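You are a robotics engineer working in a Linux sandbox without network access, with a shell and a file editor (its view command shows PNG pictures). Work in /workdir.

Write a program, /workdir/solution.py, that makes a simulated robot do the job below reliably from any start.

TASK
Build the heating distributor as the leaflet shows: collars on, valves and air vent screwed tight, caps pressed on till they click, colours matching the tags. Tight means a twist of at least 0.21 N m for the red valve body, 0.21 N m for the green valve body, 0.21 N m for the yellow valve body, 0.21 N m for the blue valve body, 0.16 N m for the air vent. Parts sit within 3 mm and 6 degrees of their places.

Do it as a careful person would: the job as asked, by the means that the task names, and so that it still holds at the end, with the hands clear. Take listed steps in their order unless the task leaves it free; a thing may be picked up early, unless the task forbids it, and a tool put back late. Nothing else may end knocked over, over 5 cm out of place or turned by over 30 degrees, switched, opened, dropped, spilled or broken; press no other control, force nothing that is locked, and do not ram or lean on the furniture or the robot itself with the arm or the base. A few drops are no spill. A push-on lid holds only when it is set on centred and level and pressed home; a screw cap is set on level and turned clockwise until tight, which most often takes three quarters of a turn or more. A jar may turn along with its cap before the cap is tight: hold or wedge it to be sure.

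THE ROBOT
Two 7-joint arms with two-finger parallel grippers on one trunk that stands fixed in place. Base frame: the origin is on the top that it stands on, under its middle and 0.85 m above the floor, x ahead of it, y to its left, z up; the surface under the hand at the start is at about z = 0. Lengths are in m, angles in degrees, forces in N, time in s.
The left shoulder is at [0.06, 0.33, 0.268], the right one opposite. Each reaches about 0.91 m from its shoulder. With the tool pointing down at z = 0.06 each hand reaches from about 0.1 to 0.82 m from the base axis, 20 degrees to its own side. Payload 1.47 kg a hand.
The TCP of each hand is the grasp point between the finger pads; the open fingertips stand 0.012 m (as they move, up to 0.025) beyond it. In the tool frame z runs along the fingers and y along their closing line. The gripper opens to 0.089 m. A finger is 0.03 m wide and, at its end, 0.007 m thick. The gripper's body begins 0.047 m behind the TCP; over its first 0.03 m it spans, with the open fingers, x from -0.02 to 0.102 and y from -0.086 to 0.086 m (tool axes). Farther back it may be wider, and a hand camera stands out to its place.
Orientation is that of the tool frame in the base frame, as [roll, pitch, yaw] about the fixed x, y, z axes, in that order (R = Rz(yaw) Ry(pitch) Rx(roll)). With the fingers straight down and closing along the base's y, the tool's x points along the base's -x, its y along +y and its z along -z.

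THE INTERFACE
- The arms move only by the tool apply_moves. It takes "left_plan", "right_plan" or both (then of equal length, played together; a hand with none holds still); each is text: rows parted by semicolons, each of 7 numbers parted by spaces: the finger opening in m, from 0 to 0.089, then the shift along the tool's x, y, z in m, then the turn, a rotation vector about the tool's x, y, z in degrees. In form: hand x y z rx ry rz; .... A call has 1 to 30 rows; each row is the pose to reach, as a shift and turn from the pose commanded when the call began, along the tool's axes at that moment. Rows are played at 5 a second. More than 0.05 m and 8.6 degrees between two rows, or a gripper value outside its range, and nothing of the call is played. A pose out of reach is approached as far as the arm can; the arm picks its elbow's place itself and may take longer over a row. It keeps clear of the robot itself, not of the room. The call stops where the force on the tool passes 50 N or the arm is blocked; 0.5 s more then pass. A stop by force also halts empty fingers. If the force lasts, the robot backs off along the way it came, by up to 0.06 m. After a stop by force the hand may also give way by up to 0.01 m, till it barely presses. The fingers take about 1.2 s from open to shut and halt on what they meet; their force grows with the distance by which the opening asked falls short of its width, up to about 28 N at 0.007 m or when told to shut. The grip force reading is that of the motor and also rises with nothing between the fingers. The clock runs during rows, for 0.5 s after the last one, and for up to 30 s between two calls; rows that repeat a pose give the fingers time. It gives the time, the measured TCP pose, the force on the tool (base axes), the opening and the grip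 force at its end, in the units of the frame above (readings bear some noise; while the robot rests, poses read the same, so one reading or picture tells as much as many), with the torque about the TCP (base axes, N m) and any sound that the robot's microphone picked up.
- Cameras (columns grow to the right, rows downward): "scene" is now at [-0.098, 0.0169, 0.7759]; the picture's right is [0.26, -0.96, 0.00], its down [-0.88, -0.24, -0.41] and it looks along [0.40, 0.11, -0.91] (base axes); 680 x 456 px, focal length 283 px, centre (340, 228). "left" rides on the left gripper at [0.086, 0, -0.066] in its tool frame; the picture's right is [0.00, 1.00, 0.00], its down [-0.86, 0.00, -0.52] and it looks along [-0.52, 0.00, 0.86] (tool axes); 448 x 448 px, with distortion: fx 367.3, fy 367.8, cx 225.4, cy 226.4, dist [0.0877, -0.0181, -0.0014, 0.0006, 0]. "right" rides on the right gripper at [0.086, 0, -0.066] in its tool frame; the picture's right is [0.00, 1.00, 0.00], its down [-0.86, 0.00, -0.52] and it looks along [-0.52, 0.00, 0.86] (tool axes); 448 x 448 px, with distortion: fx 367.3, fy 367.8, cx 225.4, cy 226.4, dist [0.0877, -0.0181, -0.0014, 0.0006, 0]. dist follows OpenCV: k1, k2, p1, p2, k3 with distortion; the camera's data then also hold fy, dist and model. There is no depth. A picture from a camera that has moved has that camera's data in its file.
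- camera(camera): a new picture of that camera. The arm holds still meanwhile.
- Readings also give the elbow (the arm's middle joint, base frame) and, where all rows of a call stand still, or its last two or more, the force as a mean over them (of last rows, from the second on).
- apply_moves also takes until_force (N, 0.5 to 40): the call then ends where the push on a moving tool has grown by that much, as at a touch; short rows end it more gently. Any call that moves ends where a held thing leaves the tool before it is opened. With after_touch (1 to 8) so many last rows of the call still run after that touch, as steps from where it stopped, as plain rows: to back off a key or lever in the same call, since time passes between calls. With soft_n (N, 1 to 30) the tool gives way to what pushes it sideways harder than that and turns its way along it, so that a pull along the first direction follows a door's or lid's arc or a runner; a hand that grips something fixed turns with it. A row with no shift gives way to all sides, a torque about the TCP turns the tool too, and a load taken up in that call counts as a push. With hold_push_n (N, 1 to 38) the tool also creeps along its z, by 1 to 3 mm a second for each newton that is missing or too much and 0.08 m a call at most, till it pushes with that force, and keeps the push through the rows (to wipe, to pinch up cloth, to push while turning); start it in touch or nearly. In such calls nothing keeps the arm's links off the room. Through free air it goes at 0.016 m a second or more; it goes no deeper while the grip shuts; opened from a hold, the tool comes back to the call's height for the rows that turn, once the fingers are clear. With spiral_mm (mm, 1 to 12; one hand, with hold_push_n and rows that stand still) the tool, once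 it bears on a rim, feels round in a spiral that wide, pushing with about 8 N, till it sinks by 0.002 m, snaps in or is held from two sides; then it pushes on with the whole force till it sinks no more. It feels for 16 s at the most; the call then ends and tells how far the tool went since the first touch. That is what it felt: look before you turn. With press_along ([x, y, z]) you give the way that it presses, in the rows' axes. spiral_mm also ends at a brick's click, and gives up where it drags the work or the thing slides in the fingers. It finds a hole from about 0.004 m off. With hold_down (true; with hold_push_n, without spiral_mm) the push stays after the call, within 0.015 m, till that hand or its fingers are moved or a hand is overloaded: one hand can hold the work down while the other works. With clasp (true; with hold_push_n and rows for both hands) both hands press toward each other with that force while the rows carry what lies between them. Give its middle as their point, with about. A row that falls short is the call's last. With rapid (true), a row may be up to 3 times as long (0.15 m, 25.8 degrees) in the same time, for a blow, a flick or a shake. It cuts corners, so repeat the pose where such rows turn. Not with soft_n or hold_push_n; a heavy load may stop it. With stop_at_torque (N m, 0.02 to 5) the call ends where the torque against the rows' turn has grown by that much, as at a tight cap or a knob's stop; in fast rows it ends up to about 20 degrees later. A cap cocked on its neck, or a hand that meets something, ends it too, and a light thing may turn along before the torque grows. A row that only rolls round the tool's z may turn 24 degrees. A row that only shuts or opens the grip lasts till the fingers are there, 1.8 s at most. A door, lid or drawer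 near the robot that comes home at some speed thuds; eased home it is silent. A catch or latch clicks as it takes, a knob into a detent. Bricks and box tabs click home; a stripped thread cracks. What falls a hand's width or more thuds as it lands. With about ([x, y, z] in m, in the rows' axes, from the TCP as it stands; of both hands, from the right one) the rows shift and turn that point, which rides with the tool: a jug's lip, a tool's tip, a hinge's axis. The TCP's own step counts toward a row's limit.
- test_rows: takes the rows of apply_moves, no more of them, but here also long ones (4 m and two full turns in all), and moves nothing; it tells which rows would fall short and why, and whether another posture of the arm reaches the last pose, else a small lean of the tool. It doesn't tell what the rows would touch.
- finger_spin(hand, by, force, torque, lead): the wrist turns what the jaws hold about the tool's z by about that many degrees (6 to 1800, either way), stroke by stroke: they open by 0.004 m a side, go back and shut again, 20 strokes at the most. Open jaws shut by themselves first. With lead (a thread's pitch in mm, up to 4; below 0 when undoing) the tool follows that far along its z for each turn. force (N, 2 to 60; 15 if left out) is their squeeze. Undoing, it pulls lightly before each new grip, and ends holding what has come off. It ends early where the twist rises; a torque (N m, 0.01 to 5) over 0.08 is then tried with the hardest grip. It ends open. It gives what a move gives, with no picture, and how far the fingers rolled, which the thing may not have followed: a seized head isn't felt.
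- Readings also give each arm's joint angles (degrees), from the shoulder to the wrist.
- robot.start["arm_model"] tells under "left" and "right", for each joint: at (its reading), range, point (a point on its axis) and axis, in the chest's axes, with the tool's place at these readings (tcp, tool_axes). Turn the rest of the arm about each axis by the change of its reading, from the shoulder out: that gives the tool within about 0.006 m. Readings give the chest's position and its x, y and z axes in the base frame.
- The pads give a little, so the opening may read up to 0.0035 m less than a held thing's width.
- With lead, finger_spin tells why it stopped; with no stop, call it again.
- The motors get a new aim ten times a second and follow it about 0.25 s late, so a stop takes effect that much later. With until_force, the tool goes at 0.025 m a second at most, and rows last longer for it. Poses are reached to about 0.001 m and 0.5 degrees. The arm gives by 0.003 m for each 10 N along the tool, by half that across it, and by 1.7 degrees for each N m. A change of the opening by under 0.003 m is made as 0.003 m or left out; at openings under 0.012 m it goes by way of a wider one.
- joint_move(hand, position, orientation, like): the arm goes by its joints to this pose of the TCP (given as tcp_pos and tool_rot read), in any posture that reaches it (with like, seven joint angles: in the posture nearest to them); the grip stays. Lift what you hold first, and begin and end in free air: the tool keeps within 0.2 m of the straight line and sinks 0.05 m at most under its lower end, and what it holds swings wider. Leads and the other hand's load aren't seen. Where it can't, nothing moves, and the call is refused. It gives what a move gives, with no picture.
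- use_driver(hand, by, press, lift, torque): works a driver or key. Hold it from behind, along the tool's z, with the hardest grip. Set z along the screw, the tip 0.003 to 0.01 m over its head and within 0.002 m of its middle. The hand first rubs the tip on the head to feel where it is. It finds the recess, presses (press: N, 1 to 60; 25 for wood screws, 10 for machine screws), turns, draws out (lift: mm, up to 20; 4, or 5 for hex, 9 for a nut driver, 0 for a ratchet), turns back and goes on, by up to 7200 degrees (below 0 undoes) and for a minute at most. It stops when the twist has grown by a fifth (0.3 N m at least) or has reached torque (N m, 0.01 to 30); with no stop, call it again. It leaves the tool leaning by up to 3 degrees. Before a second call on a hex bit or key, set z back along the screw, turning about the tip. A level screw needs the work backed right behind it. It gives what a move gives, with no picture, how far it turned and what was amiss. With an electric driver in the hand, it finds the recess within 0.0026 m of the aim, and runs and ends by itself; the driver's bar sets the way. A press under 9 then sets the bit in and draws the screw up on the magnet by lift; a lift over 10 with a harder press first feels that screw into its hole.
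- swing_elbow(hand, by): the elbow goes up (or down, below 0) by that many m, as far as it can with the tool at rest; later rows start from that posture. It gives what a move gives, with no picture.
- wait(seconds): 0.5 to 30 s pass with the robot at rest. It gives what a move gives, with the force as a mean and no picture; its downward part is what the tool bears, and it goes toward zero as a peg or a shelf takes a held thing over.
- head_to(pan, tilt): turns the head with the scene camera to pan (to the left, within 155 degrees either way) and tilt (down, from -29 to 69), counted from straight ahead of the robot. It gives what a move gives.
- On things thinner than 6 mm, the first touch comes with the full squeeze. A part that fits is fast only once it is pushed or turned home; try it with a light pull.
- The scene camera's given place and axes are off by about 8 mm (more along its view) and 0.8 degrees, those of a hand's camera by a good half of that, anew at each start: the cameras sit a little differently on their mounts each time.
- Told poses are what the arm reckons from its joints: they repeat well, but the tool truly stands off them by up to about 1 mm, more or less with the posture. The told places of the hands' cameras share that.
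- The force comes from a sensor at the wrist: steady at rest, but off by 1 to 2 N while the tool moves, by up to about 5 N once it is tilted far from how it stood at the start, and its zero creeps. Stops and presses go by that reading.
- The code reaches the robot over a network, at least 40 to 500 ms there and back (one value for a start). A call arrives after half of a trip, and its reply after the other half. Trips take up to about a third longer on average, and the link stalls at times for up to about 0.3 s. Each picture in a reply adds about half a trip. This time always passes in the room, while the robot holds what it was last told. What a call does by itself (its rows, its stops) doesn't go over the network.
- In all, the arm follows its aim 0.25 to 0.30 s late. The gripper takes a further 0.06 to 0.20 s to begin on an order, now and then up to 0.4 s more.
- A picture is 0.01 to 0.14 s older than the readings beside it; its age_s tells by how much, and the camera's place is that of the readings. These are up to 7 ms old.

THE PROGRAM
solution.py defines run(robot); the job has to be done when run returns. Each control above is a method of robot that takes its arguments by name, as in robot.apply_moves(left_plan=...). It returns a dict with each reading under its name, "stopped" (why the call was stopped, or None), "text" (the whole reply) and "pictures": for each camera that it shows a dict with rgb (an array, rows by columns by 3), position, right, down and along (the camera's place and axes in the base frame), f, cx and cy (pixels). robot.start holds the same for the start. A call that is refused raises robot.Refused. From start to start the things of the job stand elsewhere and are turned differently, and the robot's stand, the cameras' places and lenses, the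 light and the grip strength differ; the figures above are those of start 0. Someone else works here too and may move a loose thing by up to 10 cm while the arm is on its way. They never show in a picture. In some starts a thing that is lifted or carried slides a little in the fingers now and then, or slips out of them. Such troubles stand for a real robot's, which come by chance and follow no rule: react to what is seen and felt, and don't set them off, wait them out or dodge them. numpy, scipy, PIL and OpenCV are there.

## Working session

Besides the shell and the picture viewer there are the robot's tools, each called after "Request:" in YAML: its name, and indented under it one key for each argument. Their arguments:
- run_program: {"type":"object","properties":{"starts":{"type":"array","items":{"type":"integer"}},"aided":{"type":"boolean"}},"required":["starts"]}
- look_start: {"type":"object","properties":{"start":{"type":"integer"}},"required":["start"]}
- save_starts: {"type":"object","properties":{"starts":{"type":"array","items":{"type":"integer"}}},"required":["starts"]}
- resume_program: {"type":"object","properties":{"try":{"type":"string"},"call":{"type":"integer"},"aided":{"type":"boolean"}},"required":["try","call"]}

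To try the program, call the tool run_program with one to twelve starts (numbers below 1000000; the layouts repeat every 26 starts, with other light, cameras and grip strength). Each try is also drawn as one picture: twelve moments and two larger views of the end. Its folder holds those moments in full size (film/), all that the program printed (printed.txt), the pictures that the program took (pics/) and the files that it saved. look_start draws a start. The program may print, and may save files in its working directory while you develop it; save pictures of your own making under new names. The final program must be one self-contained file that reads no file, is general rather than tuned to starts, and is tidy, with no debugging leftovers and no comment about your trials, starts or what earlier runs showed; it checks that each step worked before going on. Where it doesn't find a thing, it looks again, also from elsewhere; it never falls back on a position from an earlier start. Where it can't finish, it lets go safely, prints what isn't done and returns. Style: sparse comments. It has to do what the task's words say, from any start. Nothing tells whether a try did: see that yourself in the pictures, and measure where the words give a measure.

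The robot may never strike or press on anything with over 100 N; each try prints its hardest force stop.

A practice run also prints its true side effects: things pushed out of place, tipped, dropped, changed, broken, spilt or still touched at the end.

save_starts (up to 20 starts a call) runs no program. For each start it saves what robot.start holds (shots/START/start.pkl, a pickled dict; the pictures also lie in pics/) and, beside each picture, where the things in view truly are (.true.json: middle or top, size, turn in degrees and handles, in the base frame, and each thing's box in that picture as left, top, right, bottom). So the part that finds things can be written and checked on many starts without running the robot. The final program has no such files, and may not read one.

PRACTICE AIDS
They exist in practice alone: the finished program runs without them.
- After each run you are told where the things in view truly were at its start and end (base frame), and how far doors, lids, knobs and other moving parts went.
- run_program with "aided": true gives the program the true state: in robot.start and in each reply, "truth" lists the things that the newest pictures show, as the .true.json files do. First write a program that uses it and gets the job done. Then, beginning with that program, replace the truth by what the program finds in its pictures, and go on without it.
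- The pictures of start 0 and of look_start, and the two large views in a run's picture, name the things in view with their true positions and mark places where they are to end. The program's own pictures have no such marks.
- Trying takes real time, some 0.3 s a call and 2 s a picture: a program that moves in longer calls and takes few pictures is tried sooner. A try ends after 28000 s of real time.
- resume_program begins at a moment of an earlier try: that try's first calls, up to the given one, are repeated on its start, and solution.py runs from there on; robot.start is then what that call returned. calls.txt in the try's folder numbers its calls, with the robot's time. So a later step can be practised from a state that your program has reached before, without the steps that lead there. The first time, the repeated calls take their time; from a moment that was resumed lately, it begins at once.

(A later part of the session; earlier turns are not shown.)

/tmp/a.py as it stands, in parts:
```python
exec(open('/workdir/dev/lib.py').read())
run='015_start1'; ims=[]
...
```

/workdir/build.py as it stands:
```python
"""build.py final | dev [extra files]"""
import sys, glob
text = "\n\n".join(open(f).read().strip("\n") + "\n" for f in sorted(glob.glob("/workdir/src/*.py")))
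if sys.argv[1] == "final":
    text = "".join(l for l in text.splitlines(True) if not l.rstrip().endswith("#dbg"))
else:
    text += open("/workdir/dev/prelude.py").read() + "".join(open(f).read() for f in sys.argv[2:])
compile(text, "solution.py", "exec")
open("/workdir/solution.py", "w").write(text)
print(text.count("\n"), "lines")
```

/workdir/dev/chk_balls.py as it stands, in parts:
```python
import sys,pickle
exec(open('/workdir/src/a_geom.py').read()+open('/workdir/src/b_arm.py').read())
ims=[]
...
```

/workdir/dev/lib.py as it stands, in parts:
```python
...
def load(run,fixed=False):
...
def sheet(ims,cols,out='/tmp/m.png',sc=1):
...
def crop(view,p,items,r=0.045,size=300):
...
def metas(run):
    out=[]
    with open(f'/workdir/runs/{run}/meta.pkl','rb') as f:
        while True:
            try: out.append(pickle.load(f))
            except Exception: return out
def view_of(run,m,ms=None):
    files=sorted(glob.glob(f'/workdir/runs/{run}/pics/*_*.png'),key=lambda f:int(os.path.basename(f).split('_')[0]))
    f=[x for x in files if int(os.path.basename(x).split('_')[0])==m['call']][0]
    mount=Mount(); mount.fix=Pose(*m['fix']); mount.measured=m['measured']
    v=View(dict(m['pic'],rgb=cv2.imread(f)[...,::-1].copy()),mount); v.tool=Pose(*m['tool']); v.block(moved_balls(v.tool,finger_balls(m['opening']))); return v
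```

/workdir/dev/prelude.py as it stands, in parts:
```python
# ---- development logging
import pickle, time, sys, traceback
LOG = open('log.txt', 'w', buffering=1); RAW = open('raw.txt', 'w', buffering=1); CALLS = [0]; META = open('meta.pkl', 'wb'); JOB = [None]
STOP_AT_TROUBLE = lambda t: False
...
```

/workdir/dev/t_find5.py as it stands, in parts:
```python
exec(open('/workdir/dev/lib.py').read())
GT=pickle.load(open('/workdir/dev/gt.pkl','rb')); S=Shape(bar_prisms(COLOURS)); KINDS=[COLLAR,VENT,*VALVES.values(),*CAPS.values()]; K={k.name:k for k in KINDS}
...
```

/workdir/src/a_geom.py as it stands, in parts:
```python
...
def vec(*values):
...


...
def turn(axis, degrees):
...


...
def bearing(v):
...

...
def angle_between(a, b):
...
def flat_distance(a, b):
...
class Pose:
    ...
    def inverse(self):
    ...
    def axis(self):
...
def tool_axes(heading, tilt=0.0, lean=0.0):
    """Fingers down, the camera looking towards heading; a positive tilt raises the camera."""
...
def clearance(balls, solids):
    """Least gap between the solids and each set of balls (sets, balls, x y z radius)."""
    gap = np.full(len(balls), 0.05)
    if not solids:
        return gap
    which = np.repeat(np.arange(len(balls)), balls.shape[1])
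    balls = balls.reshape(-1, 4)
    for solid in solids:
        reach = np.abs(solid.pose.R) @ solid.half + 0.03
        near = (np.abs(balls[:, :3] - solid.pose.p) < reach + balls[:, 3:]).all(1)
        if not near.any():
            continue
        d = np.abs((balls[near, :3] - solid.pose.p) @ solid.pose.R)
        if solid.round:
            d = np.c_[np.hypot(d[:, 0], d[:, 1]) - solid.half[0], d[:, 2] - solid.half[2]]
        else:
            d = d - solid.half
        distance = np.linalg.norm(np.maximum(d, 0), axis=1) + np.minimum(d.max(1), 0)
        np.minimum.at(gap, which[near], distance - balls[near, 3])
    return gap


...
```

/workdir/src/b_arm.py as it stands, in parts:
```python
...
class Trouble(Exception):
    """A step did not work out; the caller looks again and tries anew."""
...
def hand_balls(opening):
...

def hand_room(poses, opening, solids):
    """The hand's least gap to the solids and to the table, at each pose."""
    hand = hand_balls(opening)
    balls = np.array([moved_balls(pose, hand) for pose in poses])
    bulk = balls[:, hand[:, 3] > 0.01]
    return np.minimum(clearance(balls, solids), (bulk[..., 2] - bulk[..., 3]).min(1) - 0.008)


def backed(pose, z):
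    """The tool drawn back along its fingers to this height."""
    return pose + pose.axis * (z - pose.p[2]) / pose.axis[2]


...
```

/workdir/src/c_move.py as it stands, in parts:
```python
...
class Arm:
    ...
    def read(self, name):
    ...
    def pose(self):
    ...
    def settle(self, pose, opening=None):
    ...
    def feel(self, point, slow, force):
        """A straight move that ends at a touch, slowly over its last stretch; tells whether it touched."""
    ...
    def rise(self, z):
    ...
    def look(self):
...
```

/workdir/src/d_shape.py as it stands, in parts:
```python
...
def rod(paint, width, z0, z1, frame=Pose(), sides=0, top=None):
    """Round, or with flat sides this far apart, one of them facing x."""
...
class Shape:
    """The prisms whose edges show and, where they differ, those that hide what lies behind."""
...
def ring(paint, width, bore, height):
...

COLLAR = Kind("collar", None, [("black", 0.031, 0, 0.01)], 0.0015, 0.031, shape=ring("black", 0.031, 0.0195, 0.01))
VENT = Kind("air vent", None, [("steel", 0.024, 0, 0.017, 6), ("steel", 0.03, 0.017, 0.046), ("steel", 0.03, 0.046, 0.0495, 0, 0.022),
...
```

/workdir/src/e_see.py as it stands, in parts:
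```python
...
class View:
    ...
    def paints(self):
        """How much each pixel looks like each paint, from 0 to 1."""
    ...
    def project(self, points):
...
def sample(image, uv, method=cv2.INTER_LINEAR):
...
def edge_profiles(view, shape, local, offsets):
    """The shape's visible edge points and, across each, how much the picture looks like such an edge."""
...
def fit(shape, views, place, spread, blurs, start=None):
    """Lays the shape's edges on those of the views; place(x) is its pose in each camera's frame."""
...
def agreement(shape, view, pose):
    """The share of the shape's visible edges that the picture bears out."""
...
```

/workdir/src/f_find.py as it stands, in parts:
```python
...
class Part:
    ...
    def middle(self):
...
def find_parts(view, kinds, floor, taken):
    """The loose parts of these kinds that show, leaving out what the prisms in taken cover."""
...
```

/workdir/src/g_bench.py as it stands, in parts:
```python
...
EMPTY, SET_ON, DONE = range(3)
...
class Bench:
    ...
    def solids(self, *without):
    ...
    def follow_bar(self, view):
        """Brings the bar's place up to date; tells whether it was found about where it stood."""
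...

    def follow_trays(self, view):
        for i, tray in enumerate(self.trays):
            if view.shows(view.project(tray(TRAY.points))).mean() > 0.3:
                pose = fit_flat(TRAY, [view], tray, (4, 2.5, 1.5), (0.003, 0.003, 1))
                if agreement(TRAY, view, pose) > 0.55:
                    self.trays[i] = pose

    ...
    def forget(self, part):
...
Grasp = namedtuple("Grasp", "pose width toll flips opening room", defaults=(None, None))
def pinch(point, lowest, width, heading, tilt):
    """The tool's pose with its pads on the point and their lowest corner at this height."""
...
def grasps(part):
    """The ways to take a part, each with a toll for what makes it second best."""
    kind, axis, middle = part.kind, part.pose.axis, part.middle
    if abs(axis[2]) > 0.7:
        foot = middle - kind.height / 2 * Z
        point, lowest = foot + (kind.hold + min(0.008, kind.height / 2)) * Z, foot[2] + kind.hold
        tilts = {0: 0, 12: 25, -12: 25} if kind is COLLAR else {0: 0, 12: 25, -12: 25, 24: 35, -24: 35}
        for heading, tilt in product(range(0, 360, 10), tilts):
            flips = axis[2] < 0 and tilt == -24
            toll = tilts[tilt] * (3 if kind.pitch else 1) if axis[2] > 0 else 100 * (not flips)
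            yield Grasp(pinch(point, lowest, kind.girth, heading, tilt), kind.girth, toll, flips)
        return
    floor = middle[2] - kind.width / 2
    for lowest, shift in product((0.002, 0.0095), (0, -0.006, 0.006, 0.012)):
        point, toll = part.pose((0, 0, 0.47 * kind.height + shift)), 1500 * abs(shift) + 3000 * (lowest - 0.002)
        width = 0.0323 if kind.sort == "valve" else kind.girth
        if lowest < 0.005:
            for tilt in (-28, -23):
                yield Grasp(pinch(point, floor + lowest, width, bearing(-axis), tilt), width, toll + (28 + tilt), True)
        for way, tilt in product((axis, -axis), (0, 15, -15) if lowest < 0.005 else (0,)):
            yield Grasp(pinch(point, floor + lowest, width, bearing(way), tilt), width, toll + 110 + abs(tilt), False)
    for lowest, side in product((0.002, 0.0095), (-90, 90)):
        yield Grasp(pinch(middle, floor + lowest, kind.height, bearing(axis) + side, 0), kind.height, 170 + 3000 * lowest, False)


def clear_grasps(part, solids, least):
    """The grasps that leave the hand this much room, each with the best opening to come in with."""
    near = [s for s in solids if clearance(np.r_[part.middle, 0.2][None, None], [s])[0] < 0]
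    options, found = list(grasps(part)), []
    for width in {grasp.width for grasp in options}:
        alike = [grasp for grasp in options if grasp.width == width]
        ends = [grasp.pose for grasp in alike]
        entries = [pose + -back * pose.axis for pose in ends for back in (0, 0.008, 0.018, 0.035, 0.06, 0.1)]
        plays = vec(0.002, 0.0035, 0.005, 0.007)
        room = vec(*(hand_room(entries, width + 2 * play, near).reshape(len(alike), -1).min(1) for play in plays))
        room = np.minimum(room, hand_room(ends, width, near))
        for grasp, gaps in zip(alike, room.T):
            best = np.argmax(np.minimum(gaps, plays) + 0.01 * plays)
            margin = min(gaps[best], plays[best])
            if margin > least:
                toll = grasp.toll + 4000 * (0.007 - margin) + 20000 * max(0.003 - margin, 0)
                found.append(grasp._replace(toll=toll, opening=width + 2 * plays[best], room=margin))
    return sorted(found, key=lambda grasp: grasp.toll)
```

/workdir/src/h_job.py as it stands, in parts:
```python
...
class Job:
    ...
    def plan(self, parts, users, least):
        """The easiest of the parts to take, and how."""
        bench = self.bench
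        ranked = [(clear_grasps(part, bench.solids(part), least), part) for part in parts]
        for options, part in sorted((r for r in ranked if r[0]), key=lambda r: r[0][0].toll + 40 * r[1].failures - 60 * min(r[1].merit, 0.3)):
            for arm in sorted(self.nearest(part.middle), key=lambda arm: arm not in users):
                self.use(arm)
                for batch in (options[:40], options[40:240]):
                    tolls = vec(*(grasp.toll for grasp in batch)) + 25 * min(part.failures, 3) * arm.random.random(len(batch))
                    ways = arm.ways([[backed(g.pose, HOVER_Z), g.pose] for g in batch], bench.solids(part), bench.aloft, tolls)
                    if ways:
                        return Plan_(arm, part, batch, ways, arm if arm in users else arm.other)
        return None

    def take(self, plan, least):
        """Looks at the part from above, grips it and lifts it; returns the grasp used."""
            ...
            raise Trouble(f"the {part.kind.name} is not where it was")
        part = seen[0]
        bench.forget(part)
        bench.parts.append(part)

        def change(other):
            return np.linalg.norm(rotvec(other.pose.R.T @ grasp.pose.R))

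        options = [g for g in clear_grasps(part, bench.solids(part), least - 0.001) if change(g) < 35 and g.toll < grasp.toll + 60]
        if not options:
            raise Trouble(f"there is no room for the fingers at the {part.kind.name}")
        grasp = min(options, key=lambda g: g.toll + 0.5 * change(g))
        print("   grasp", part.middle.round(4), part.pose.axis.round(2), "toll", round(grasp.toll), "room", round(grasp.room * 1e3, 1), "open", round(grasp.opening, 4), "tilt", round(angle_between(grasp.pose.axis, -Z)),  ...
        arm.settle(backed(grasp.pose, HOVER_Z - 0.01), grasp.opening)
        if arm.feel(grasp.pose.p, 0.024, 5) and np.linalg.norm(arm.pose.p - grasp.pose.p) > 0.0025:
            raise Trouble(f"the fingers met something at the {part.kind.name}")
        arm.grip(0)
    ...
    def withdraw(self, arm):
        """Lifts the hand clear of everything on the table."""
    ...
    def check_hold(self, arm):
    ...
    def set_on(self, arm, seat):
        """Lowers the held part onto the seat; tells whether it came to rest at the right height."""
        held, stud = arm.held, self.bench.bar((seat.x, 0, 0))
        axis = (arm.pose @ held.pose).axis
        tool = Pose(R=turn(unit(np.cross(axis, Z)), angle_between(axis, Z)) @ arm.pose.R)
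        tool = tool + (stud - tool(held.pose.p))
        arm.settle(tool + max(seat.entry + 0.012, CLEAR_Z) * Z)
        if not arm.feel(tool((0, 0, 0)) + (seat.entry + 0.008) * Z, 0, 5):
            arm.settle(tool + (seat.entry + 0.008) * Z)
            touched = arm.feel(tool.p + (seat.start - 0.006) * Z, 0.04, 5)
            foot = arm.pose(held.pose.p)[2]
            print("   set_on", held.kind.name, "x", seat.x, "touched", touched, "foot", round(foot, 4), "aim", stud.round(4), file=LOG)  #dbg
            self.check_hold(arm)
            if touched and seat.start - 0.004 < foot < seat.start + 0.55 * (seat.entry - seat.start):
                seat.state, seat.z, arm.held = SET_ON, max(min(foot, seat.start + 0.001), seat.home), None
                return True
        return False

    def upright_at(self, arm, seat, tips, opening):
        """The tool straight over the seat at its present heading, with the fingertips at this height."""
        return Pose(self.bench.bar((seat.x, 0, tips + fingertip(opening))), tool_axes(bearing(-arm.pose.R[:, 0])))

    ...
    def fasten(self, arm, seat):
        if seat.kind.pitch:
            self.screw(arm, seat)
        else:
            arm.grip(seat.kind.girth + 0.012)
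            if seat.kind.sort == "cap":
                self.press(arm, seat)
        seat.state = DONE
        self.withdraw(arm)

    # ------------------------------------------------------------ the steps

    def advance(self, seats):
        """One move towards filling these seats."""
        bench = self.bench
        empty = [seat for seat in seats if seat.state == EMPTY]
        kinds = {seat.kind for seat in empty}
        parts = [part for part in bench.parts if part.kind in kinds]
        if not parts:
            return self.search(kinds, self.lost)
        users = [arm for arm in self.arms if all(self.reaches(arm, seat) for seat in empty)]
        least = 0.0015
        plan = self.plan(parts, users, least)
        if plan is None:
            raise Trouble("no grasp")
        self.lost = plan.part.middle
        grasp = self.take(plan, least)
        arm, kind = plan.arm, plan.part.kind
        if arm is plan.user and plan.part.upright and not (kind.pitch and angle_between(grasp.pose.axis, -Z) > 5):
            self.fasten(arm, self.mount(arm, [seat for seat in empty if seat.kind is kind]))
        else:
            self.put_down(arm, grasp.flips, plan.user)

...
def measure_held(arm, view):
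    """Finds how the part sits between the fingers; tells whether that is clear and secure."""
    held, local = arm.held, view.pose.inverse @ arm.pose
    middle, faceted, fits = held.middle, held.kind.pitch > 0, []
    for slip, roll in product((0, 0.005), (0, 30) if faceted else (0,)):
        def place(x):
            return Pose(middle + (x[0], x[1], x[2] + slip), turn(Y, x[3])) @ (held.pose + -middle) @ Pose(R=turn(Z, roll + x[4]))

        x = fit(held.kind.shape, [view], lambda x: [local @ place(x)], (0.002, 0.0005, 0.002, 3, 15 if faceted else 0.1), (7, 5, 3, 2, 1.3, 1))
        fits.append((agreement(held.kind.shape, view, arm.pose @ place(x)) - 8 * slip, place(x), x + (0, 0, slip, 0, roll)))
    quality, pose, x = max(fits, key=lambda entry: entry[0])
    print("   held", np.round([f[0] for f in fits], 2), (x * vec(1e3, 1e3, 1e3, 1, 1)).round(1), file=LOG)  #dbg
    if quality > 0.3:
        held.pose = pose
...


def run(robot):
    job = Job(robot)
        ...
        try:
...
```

```bash
cd /workdir && python3 - <<'E'
s=open('dev/lib.py').read()
s=s.replace("            try: out.append(pickle.load(f))\n","            try: out.append(dict(pickle.load(f),n=len(out)))\n")
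s=s.replace("f=[x for x in files if int(os.path.basename(x).split('_')[0])==m['call']][0]","f=[x for x in files if not os.path.basename(x).startswith('000_')][m['n']]")
open('dev/lib.py','w').write(s)
E
python3 /tmp/a.py
```

```text
49 nominal [-0.2  0.  21.2] true [array([-1. , -0.5, 21.2])] 0 [0.031, 0.031, 0.01]
60 nominal [-2.8  0.6 22.6] true [array([-0.7, -0.1, 20.5])] 1 [0.031, 0.031, 0.01]
70 nominal [-3.6  0.5 23.6] true [array([-0.4, -0.3, 20.8])] 1 [0.031, 0.031, 0.01]
79 nominal [-3.7  0.4 23.7] true [array([-0.4,  0.7, 20.7])] 1 [0.031, 0.031, 0.01]
108 nominal [-0.1  0.  22. ] true [array([-0.9,  0.6, 21.8])] 0 [0.031, 0.031, 0.01]
141 nominal [ 0.2  0.  21.5] true [array([-0. , -0.1, 21.5])] 0 [0.031, 0.031, 0.01]
163 nominal [-0.3  0.  21.6] true [array([-1.4, -0. , 22.4])] 0 [0.031, 0.031, 0.01]
```

View /tmp/m.png

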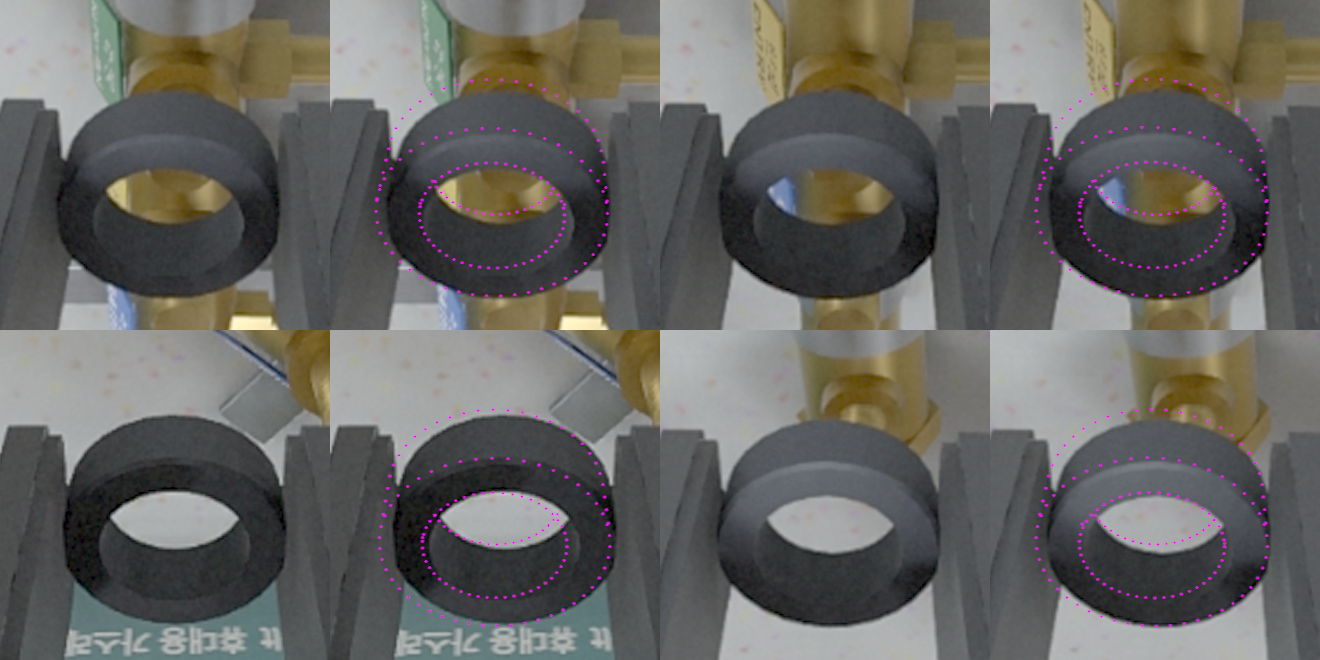

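```bash
cd /workdir && cat > dev/t_dims2.py <<'E'
exec(open('/workdir/dev/lib.py').read())
from scipy.optimize import minimize
def score(shape,v,pose):
    f=edge_profiles(v,shape,v.pose.inverse@pose,np.linspace(-1.5,1.5,7))
    if not f: return 0
    w=np.exp(-0.5*(np.linspace(-1.5,1.5,7)/0.7)**2); return np.average((np.minimum(f[4],4)@w)/w.sum(),weights=f[3])
def fit_dims(make,d0,items):
    def inner(d):
        sh=make(d); return -sum(score(sh,v,p) for v,p in items)
    d=np.array(d0)
    for it in range(3):
        sh=make(d); new=[]
        for v,p in items:
            x=fit(sh,[v],lambda x:[v.pose.inverse@(p+vec(x[0],x[1],0))],(0.002,0.002),(3,2,1.3,1)); new.append((v,p+vec(x[0],x[1],0)))
        items[:]=new
        r=minimize(inner,d,method='Nelder-Mead',options=dict(initial_simplex=d+np.vstack([0*d,-0.5*np.eye(len(d))]),xatol=0.03,fatol=1e-3)); d=r.x
    return d.round(2),round(-r.fun/len(items),2)
E
cat > /tmp/a.py <<'E'
exec(open('/workdir/dev/t_dims2.py').read())
run='015_start1'; items=[]
for m in metas(run):
    if m['who']=='take':
        v=view_of(run,m); its=[(v,Pose(vec(*t['centre'])-0.005*Z)) for t in m['truth'] if 'collar' in t['name'] and t['centre'][2]<0.02 and np.abs(v.project(vec(*t['centre']))-(224,170)).max()<150]
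        if its: print(m['call'],len(its),fit_dims(lambda d:ring('black',*(d/1000)),(30.2,19.5,10),its))
E
python3 /tmp/a.py
```

```text
39 2 (array([31.18, 19.91,  9.57]), np.float64(1.91))
99 1 (array([31.17, 20.02,  9.46]), np.float64(1.99))
120 2 (array([30.51, 20.17,  9.85]), np.float64(1.79))
132 1 (array([30.64, 20.22, 10.32]), np.float64(1.82))
152 1 (array([30.68, 20.09,  9.42]), np.float64(1.73))
154 1 (array([31.21, 19.83,  8.56]), np.float64(2.04))
```

```bash
cd /workdir && cat > /tmp/a.py <<'E'
exec(open('/workdir/dev/t_dims2.py').read())
run='015_start1'; ims=[]
for m in metas(run):
    if m['held'] and m['call'] in (49,108,141,163):
        v=view_of(run,m); p0=v.tool@Pose(*m['held'][1]); its=[(v,p0)]
        d=fit_dims(lambda d:ring('black',*(d/1000)),(30.2,19.8,9.8),its); p=its[0][1]
        print(m['call'],d,(1e3*(v.tool.inverse(p.p)-v.tool.inverse(p0.p))).round(1))
        ims+=[crop(v,p.p+0.004*Z,[(ring('black',*(d[0]/1000)),p)],0.02,440)]
for m in metas(run):
    if m['call'] in (39,120):
        v=view_of(run,m); P=find_parts(v,[COLLAR],lambda p:0.004,[]); ims+=[crop(v,P[0].middle,[(COLLAR.shape,P[0].pose)],0.02,440)]
sheet([np.uint8(255*(i/255.)**0.6) for i in ims],3)
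E
python3 /tmp/a.py
```

```text
49 (array([29.93, 20.28,  9.8 ]), np.float64(1.34)) [-1.3  0.8  0. ]
108 (array([30.47, 20.31,  9.62]), np.float64(1.35)) [-1.5  0.9  0. ]
141 (array([30.03, 20.27,  9.77]), np.float64(1.76)) [-0.4  1.3  0. ]
163 (array([30.41, 19.9 ,  9.41]), np.float64(1.74)) [-1.2  0.9 -0. ]
```

View /tmp/m.png

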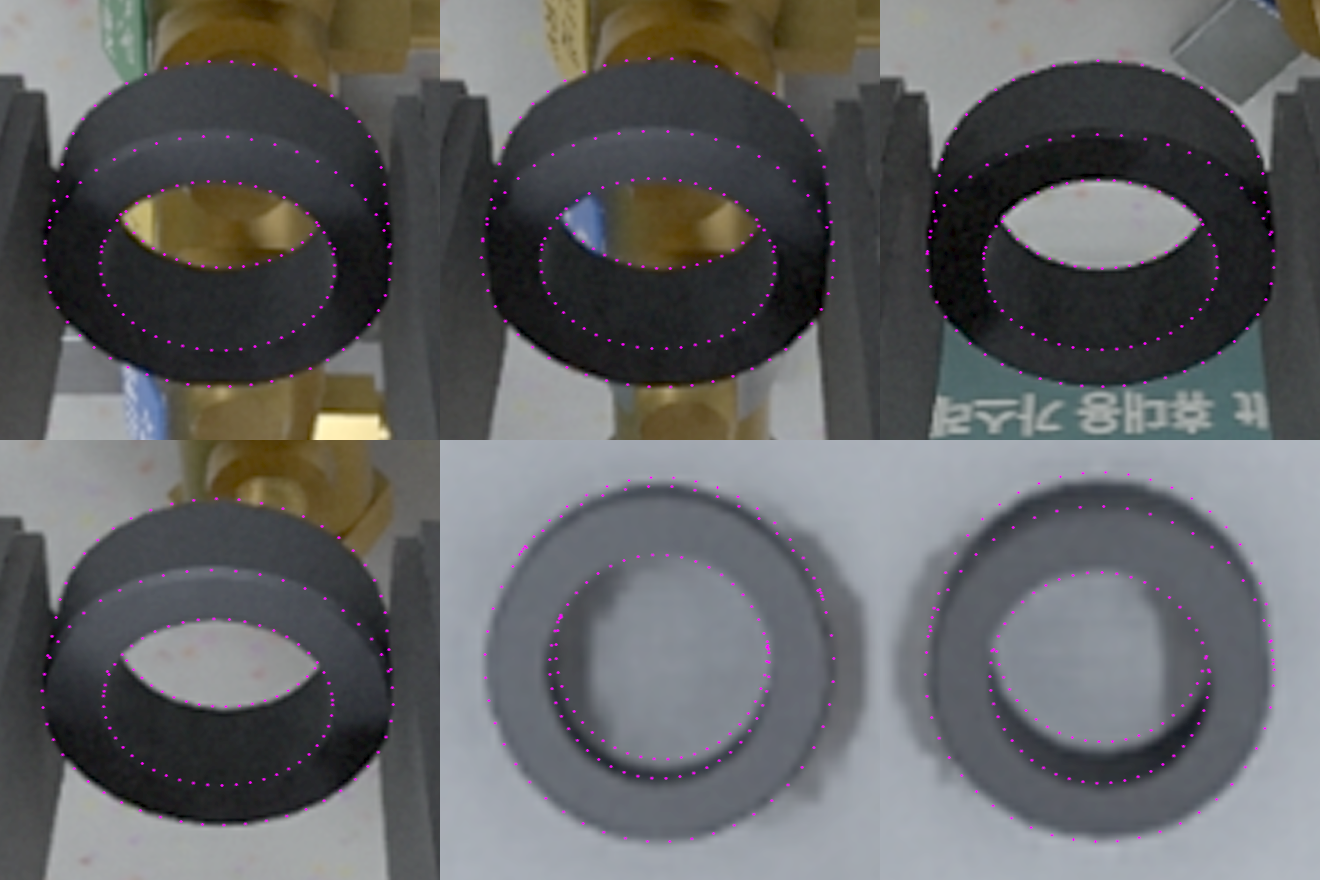

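```bash
cd /workdir && python3 - <<'E'
def sub(f,a,b):
    s=open(f).read(); assert a in s,(f,a[:60]); open(f,'w').write(s.replace(a,b))
def between(f,a,b,new):
    s=open(f).read(); i=s.index(a); j=s.index(b,i); open(f,'w').write(s[:i]+new+s[j:])
sub('src/d_shape.py','[("black", 0.031, 0, 0.01)], 0.0015, 0.031, shape=ring("black", 0.031, 0.0195, 0.01))','[("black", 0.0305, 0, 0.01)], 0.0015, 0.031, shape=ring("black", 0.0303, 0.0202, 0.0098))')
between('src/b_arm.py','def hand_room','def backed','''def hand_room(poses, opening, solids):
    """The hand's least gap to the solids and to the table, at each pose."""
    hand = hand_balls(opening)
    centres = hand[:, :3] @ vec(*(pose.R.T for pose in poses)) + vec(*(pose.p for pose in poses))[:, None]
    balls = np.concatenate([centres, np.broadcast_to(hand[:, 3:], (len(poses), len(hand), 1))], 2)
    return np.minimum(clearance(balls, solids), (balls[..., 2] - hand[:, 3])[:, hand[:, 3] > 0.01].min(1) - 0.008)


''')
between('src/a_geom.py','    which = np.repeat(np.arange(len(balls))','        if solid.round:','''    low, high = (balls[..., :3] - balls[..., 3:]).min(1), (balls[..., :3] + balls[..., 3:]).max(1)
    for solid in solids:
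        reach = np.abs(solid.pose.R) @ solid.half + 0.03
        sets = np.flatnonzero(((low < solid.pose.p + reach) & (high > solid.pose.p - reach)).all(1))
        if not len(sets):
            continue
        which, near = np.nonzero((np.abs(balls[sets, :, :3] - solid.pose.p) < reach + balls[sets, :, 3:]).all(2))
        which, near = sets[which], balls[sets[which], near]
        d = np.abs((near[:, :3] - solid.pose.p) @ solid.pose.R)
''')
sub('src/a_geom.py','np.minimum.at(gap, which[near], distance - balls[near, 3])','np.minimum.at(gap, which, distance - near[:, 3])')
between('src/g_bench.py','        tilts = {0: 0, 12: 25, -12: 25} if','        return\n    floor','''        leans = [(0, 0, 0), (12, 0, 30), (-12, 0, 30)] + [(0, shift, 2500 * abs(shift)) for shift in (-0.008, -0.004, 0.004, 0.008)]
        leans += [] if kind is COLLAR else [(24, 0, 40), (-24, 0, 40)]
        for heading, (tilt, shift, toll) in product(range(0, 360, 10), leans):
            flips = axis[2] < 0 and tilt == -24
            toll = toll + 100 * bool(toll and kind.pitch) if axis[2] > 0 else 100 * (not flips)
            yield Grasp(pinch(point, lowest, kind.girth, heading, tilt) @ Pose(shift * X), kind.girth, toll, flips)
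''')
between('src/g_bench.py','def clear_grasps','        plays = vec','''def clear_grasps(options, solids, least):
    """The grasps that leave the hand this much room, each with the best opening to come in with."""
    found = []
    for width in {grasp.width for grasp in options}:
        alike = [grasp for grasp in options if grasp.width == width]
        ends = [grasp.pose for grasp in alike]
        entries = [pose + -back * pose.axis for pose in ends for back in (0, 0.012, 0.03, 0.07)]
''')
sub('src/g_bench.py','width + 2 * play, near)','width + 2 * play, solids)')
sub('src/g_bench.py','hand_room(ends, width, near)','hand_room(ends, width, solids)')
sub('src/g_bench.py','''    def follow_trays(self, view):''','''    def inspect(self, view, seat):
        """How well the view bears out the part on its seat, and how far above its home it stands."""
        kind, fits = seat.kind, []
        shape = kind.shape if kind is not COLLAR else Shape(kind.shape.prisms, kind.shape.solid + [rod("brass", 0.018, 0, 0.022)])
        for roll in (0, 30) if kind.pitch else (0,):
            def place(x):
                return self.bar @ Pose((seat.x + x[0], x[1], seat.z + x[2]), turn(Z, roll + x[3]))

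            x = fit(shape, [view], lambda x: [view.pose.inverse @ place(x)], (0.0005, 0.0005, 0.003, 15 if kind.pitch else 0.1), (6, 4, 2.5, 1.5, 1))
            fits.append((agreement(shape, view, place(x)), seat.z + x[2] - seat.home))
        quality, height = max(fits)
        paint, width, z0, z1 = max(kind.pieces, key=lambda piece: piece[3] - piece[2])[:4]
        facing = bearing(self.bar.inverse(view.pose.p) - seat.pose.p)
        wall = [(seat.pose @ Pose(R=turn(Z, facing + a)))((width / 2, 0, z0 + k * (z1 - z0))) for a in range(-50, 51, 20) for k in (0.3, 0.5, 0.7)]
        painted = sample(view.paints[paint], view.project(self.bar(wall))).mean()
        print("   inspect", kind.name, "edge", round(quality, 2), "paint", round(painted, 2), "dz", round(height * 1e3, 1), file=LOG)  #dbg
        return quality, painted, height

    def follow_trays(self, view):''')
J='src/h_job.py'
sub(J,'ranked = [(clear_grasps(part, bench.solids(part), least), part) for part in parts]','ranked = [(clear_grasps(list(grasps(part)), bench.solids(part), least), part) for part in parts]')
sub(J,'options = [g for g in clear_grasps(part, bench.solids(part), least - 0.001) if change(g) < 35 and g.toll < grasp.toll + 60]','''options = clear_grasps([g for g in grasps(part) if change(g) < 35], bench.solids(part), least - 0.001)
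        options = [g for g in options if g.toll < grasp.toll + 60]''')
between(J,'        if not arm.feel(tool((0, 0, 0))','    def upright_at','''        if arm.feel(tool.p + (seat.entry + 0.008) * Z, 0, 5):
            return False
        for shift in ((0, 0), (2, 0), (-2, 0), (0, 2), (0, -2), (4, 0), (-4, 0)):
            aim = tool + tool_axes(bearing(tool.R[:, 1]) - 90) @ vec(*shift, 0) * 0.001
            arm.settle(aim + (seat.entry + 0.007) * Z)
            touched = arm.feel(aim.p + (seat.start - 0.006) * Z, 0.04, 5)
            foot = arm.pose(held.pose.p)[2]
            print("   set_on", held.kind.name, "x", seat.x, shift, "touched", touched, "foot", round(foot, 4), "aim", stud.round(4), file=LOG)  #dbg
            self.check_hold(arm)
            if not touched or foot < seat.start - 0.004 or foot > seat.entry + 0.004:
                break
            if foot < seat.start + min(0.55 * (seat.entry - seat.start), 0.005):
                seat.state, seat.z, arm.held = SET_ON, np.clip(foot, seat.home, seat.start + 0.001), None
                return True
            arm.rise(aim.p[2] + seat.entry + 0.007)
        return False

''')
sub(J,'''        seat.state = DONE
        self.withdraw(arm)
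''','''        seat.state = DONE
        self.withdraw(arm)
        view = arm.look()
        self.bench.follow_bar(view)
        self.bench.inspect(view, seat)
''')
between(J,'        least = 0.0015\n','            self.fasten(arm, self.mount','''        blockers = [other for other in bench.parts if other not in parts
                    and any(flat_distance(other.middle, part.middle) < 0.07 for part in parts)]
        for choice, least in ((parts, 0.0015), (blockers, 0.0015), (parts, -0.001)):
            plan = self.plan(choice, users, least)
            if plan:
                break
        else:
            for part in parts:
                bench.forget(part)
            raise Trouble(f"the fingers can't get at the {parts[0].kind.name}")
        self.lost = plan.part.middle
        grasp = self.take(plan, least)
        arm, kind = plan.arm, plan.part.kind
        centric = angle_between(grasp.pose.axis, -Z) < 5 and abs(arm.held.middle[0]) < 0.002
        if arm is plan.user and kind in kinds and plan.part.upright and (centric or not kind.pitch):
''')
between(J,'    middle, faceted, fits = held.middle','def run(robot)','''    kind, middle, fits = held.kind, held.middle, []
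    rolls = (0, 30) if kind.pitch else (0,)
    for (slip, spread), roll in product(((0, (0.0015, 0.0006, 1)), (0, (0.003, 0.003, 5)), (0.005, (0.003, 0.003, 5))), rolls):
        def place(x):
            return Pose(middle + (x[0], x[1], x[2] + slip), turn(Y, x[3])) @ (held.pose + -middle) @ Pose(R=turn(Z, roll + x[4]))

        x = fit(kind.shape, [view], lambda x: [local @ place(x)], (spread[0], 0.001, *spread[1:], 15 if kind.pitch else 0.1), (7, 5, 3, 2, 1.3, 1))
        fits.append((agreement(kind.shape, view, arm.pose @ place(x)), place(x), x + (0, 0, slip, 0, roll)))
    steady, slipped = (max(some, key=lambda entry: entry[0]) for some in (fits[:len(rolls)], fits[len(rolls):]))
    moved = abs(slipped[2][2]) > 0.002 or abs(slipped[2][3]) > 3
    quality, pose, _ = slipped if moved and slipped[0] > steady[0] + 0.03 else steady
    print("   held", kind.name, [(round(f[0], 2), (f[2] * vec(1e3, 1e3, 1e3, 1, 1)).round(1).tolist()) for f in (steady, slipped)], "SLIP" if pose is slipped[1] else "", file=LOG)  #dbg
    if quality > 0.3:
        held.pose = pose
    return quality > 0.3


''')
sub('dev/prelude.py',"import pickle, time, sys, traceback","import pickle, time, sys, traceback\nnp.set_printoptions(legacy='1.25', suppress=True)")
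E
cat > /tmp/a.py <<'E'
exec(open('/workdir/dev/lib.py').read())
np.set_printoptions(legacy='1.25', suppress=True)
LOG=sys.stdout; run='015_start1'
class A: pass
for m in metas(run):
    if m['held'] and m['call'] in (49,108,141,163):
        v=view_of(run,m); a=A(); a.held=Part(COLLAR,Pose(*m['held'][1])); a.pose=v.tool; measure_held(a,v)
m=metas(run)[-3]; b=Bench(); b.bar=Pose(*m['bar']); b.trays=[Pose(*t) for t in m['trays']]; b.parts=[Part(K[n],Pose(*p),q) for n,p,q in m['parts']]
for p in b.parts:
    t=time.time(); g=clear_grasps(list(grasps(p)),b.solids(p),0.0015); print(p.kind.name,p.middle.round(3),len(g),[(round(x.toll),round(x.room*1e3,1),x.flips) for x in g[:2]],round(time.time()-t,2))
E
python3 /tmp/a.py
```

```text
   held collar [(0.71, [-1.3, 0.8, -0.0, 0.0, 0.0]), (0.71, [-1.8, 0.7, 0.5, -0.3, 0.0])] 
   held collar [(0.71, [-1.3, 0.9, -0.1, -0.2, -0.0]), (0.72, [-1.7, 0.8, 0.2, -0.8, -0.0])] 
   held collar [(0.69, [-0.4, 1.2, 0.1, 0.1, 0.0]), (0.7, [-1.7, 1.1, 1.4, -0.8, 0.0])] 
   held collar [(0.72, [-1.1, 0.8, 0.1, -0.2, -0.0]), (0.74, [-2.0, 0.7, 0.9, -0.9, -0.0])] 
green valve [0.323 0.499 0.027] 287 [(0, 7.0, False), (0, 7.0, False)] 0.25
blue valve [0.331 0.448 0.018] 39 [(0, 7.0, True), (5, 6.9, True)] 0.05
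red valve [0.337 0.394 0.018] 17 [(46, 2.3, True), (49, 2.0, True)] 0.05
yellow valve [0.32  0.299 0.027] 295 [(0, 7.0, False), (0, 7.0, False)] 0.2
collar [0.249 0.45  0.009] 252 [(0, 7.0, False), (0, 7.0, False)] 0.23
blue cap [ 0.29  -0.378  0.017] 122 [(0, 7.0, False), (0, 7.0, False)] 0.18
collar [0.235 0.527 0.009] 6 [(27, 5.3, False), (27, 5.3, False)] 0.2
green cap [ 0.337 -0.333  0.017] 145 [(0, 7.0, False), (0, 7.0, False)] 0.18
yellow cap [ 0.287 -0.185  0.017] 312 [(0, 7.0, False), (0, 7.0, False)] 0.24
red cap [ 0.223 -0.261  0.017] 284 [(0, 7.0, False), (0, 7.0, False)] 0.19
air vent [ 0.231 -0.172  0.019] 14 [(159, 2.0, False), (159, 2.0, False)] 0.04
```

```bash
cd /workdir && cat > /tmp/x1.py <<'E'
_n=[0]
def STOP_AT_TROUBLE(t):
    _n[0]+=1; return _n[0]>5
E
python3 build.py dev /tmp/x1.py
```

```text
1742 lines
```

Request:
run_program:
  starts: [1,7]
  aided: true

```text
start 1: the program ran to its end; ended at 1687 s after 1175 calls; force stops 0; side effects: none; picture: runs/016_start1/film.png
truly, at the start (base frame, m): distributor bar middle [0.262, 0.067, 0.044], turned 48.0 degrees; seal collar middle [0.235, 0.526, 0.009], turned -73.0 degrees; seal collar middle [0.248, 0.449, 0.009], turned -77.0 degrees; seal collar middle [0.269, 0.347, 0.009], turned 73.0 degrees; seal collar middle [0.24, 0.299, 0.009], turned -91.0 degrees; red valve body middle [0.338, 0.393, 0.018], turned 68.0 degrees; red valve cap middle [0.223, -0.263, 0.017], turned 109.0 degrees; green valve body middle [0.323, 0.499, 0.028], turned -91.0 degrees; green valve cap middle [0.337, -0.334, 0.017], turned -151.0 degrees; yellow valve body middle [0.32, 0.298, 0.028], turned -91.0 degrees; yellow valve cap middle [0.287, -0.187, 0.017], turned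 87.0 degrees; blue valve body middle [0.33, 0.447, 0.018], turned 111.0 degrees; blue valve cap middle [0.29, -0.379, 0.017], turned -99.0 degrees; air vent middle [0.231, -0.175, 0.019], turned -4.0 degrees; canister lever middle [0.429, -0.063, 0.062], turned to 0.0 degrees (shut 0.0, open 45.0); camping stove knob middle [0.435, -0.12, 0.05], turned to 0.0 degrees (shut 0.0, open 150.0)
truly, at the end (base frame, m): distributor bar middle [0.262, 0.069, 0.044], turned 48.0 degrees; seal collar middle [0.315, 0.127, 0.071], turned -115.0 degrees; seal collar middle [0.237, 0.04, 0.071], turned 108.0 degrees; seal collar middle [0.199, -0.002, 0.071], turned -43.0 degrees; red valve body middle [0.338, 0.393, 0.018], turned 68.0 degrees; red valve cap middle [0.223, -0.263, 0.017], turned 109.0 degrees; green valve body middle [0.237, 0.041, 0.099], turned -134.0 degrees; green valve cap middle [0.337, -0.334, 0.017], turned -151.0 degrees; yellow valve body middle [0.276, 0.084, 0.099], turned -133.0 degrees; yellow valve cap middle [0.287, -0.187, 0.017], turned 87.0 degrees; blue valve body middle [0.33, 0.447, 0.018], turned 111.0 degrees; blue valve cap middle [0.29, -0.379, 0.017], turned -99.0 degrees; air vent middle [0.231, -0.175, 0.019], turned -4.0 degrees; leaflet middle [0.277, -0.678, 0.133], turned -90.0 degrees; noodle block middle [0.52, -0.53, 0.041], turned -80.0 degrees; noodle bowl middle [0.52, -0.53, 0.038], turned -161.0 degrees
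truly, parts that move: canister lever turns from 0 (shut) to 45 (open) degrees: 0 at the start, 0 to 0 on the way, 0 at the end; camping stove knob turns from 0 (shut) to 150 (open) degrees: 0 at the start, 0 to 0 on the way, 0 at the end; rice cooker cancel button slides from 0 (shut) to 3 (open) mm: -0 at the start, -0 to -0 on the way, -0 at the end; kitchen scale tare button slides from 0 (shut) to 2 (open) mm: -0 at the start, -0 to -0 on the way, -0 at the end; rice cooker cook button slides from 0 (shut) to 3 (open) mm: -0 at the start, -0 to -0 on the way, -0 at the end
the blue valve is not where it was; trying again
the red valve is not where it was; trying again
the blue valve is not where it was; trying again
the blue valve is not where it was; trying again
the blue valve is not where it was; trying again
the blue valve is not where it was; trying again
Not done: red valve, blue valve, air vent, red cap, green cap, yellow cap, blue cap

start 7: the program ran to its end; ended at 398 s after 181 calls; force stops 0; side effects: none; picture: runs/016_start7/film.png
truly, at the start (base frame, m): distributor bar middle [0.248, 0.022, 0.044], turned -32.0 degrees; seal collar middle [0.241, 0.482, 0.009], turned 7.0 degrees; seal collar middle [0.251, 0.434, 0.009], turned -91.0 degrees; seal collar middle [0.25, 0.367, 0.009], turned -91.0 degrees; seal collar middle [0.249, 0.3, 0.009], turned -91.0 degrees; red valve body middle [0.327, 0.354, 0.018], turned 135.0 degrees; red valve cap middle [0.285, -0.183, 0.017], turned -116.0 degrees; green valve body middle [0.344, 0.399, 0.018], turned -106.0 degrees; green valve cap middle [0.27, -0.259, 0.017], turned -143.0 degrees; yellow valve body middle [0.25, 0.526, 0.018], turned 86.0 degrees; yellow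 valve cap middle [0.205, -0.245, 0.017], turned -25.0 degrees; blue valve body middle [0.297, 0.407, 0.018], turned 90.0 degrees; blue valve cap middle [0.29, -0.393, 0.017], turned 20.0 degrees; air vent middle [0.293, -0.341, 0.019], turned 108.0 degrees; canister lever middle [0.429, -0.063, 0.062], turned to 0.0 degrees (shut 0.0, open 45.0); noodle pot middle [0.58, 0.065, 0.151], turned -90.0 degrees
truly, at the end (base frame, m): distributor bar middle [0.248, 0.022, 0.044], turned -32.0 degrees; seal collar middle [0.316, -0.019, 0.071], turned -101.0 degrees; seal collar middle [0.266, 0.011, 0.071], turned -78.0 degrees; seal collar middle [0.167, 0.072, 0.071], turned -135.0 degrees; seal collar middle [0.216, 0.042, 0.071], turned -122.0 degrees; red valve body middle [0.327, 0.354, 0.018], turned 135.0 degrees; red valve cap middle [0.285, -0.183, 0.017], turned -116.0 degrees; green valve body middle [0.344, 0.399, 0.018], turned -106.0 degrees; green valve cap middle [0.27, -0.259, 0.017], turned -143.0 degrees; yellow valve body middle [0.295, 0.498, 0.018], turned 66.0 degrees; yellow valve cap middle [0.205, -0.245, 0.017], turned -25.0 degrees; blue valve body middle [0.297, 0.407, 0.018], turned 90.0 degrees; blue valve cap middle [0.29, -0.393, 0.017], turned 20.0 degrees; air vent middle [0.293, -0.341, 0.019], turned 108.0 degrees; leaflet middle [0.263, -0.67, 0.133], turned -91.0 degrees; noodle block middle [0.52, -0.53, 0.041], turned -80.0 degrees
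truly, parts that move: canister lever turns from 0 (shut) to 45 (open) degrees: 0 at the start, 0 to 0 on the way, 0 at the end; rice cooker cancel button slides from 0 (shut) to 3 (open) mm: -0 at the start, -0 to -0 on the way, -0 at the end; kitchen scale tare button slides from 0 (shut) to 2 (open) mm: -0 at the start, -0 to -0 on the way, -0 at the end; camping stove knob turns from 0 (shut) to 150 (open) degrees: 0 at the start, 0 to 0 on the way, 0 at the end; rice cooker cook button slides from 0 (shut) to 3 (open) mm: -0 at the start, -0 to -0 on the way, -0 at the end; rice cooker lid turns from 0 (shut) to 92 (open) degrees: -0 at the start, -0 to -0 on the way, -0 at the end
the left hand was stopped as it drew back; trying again
the blue valve is not where it was; trying again
the green valve is not where it was; trying again
there is no room for the fingers at the yellow valve; trying again
the blue valve is not where it was; trying again
there is no room for the fingers at the yellow valve; trying again
Not done: red valve, green valve, yellow valve, blue valve, air vent, red cap, green cap, yellow cap, blue cap
```

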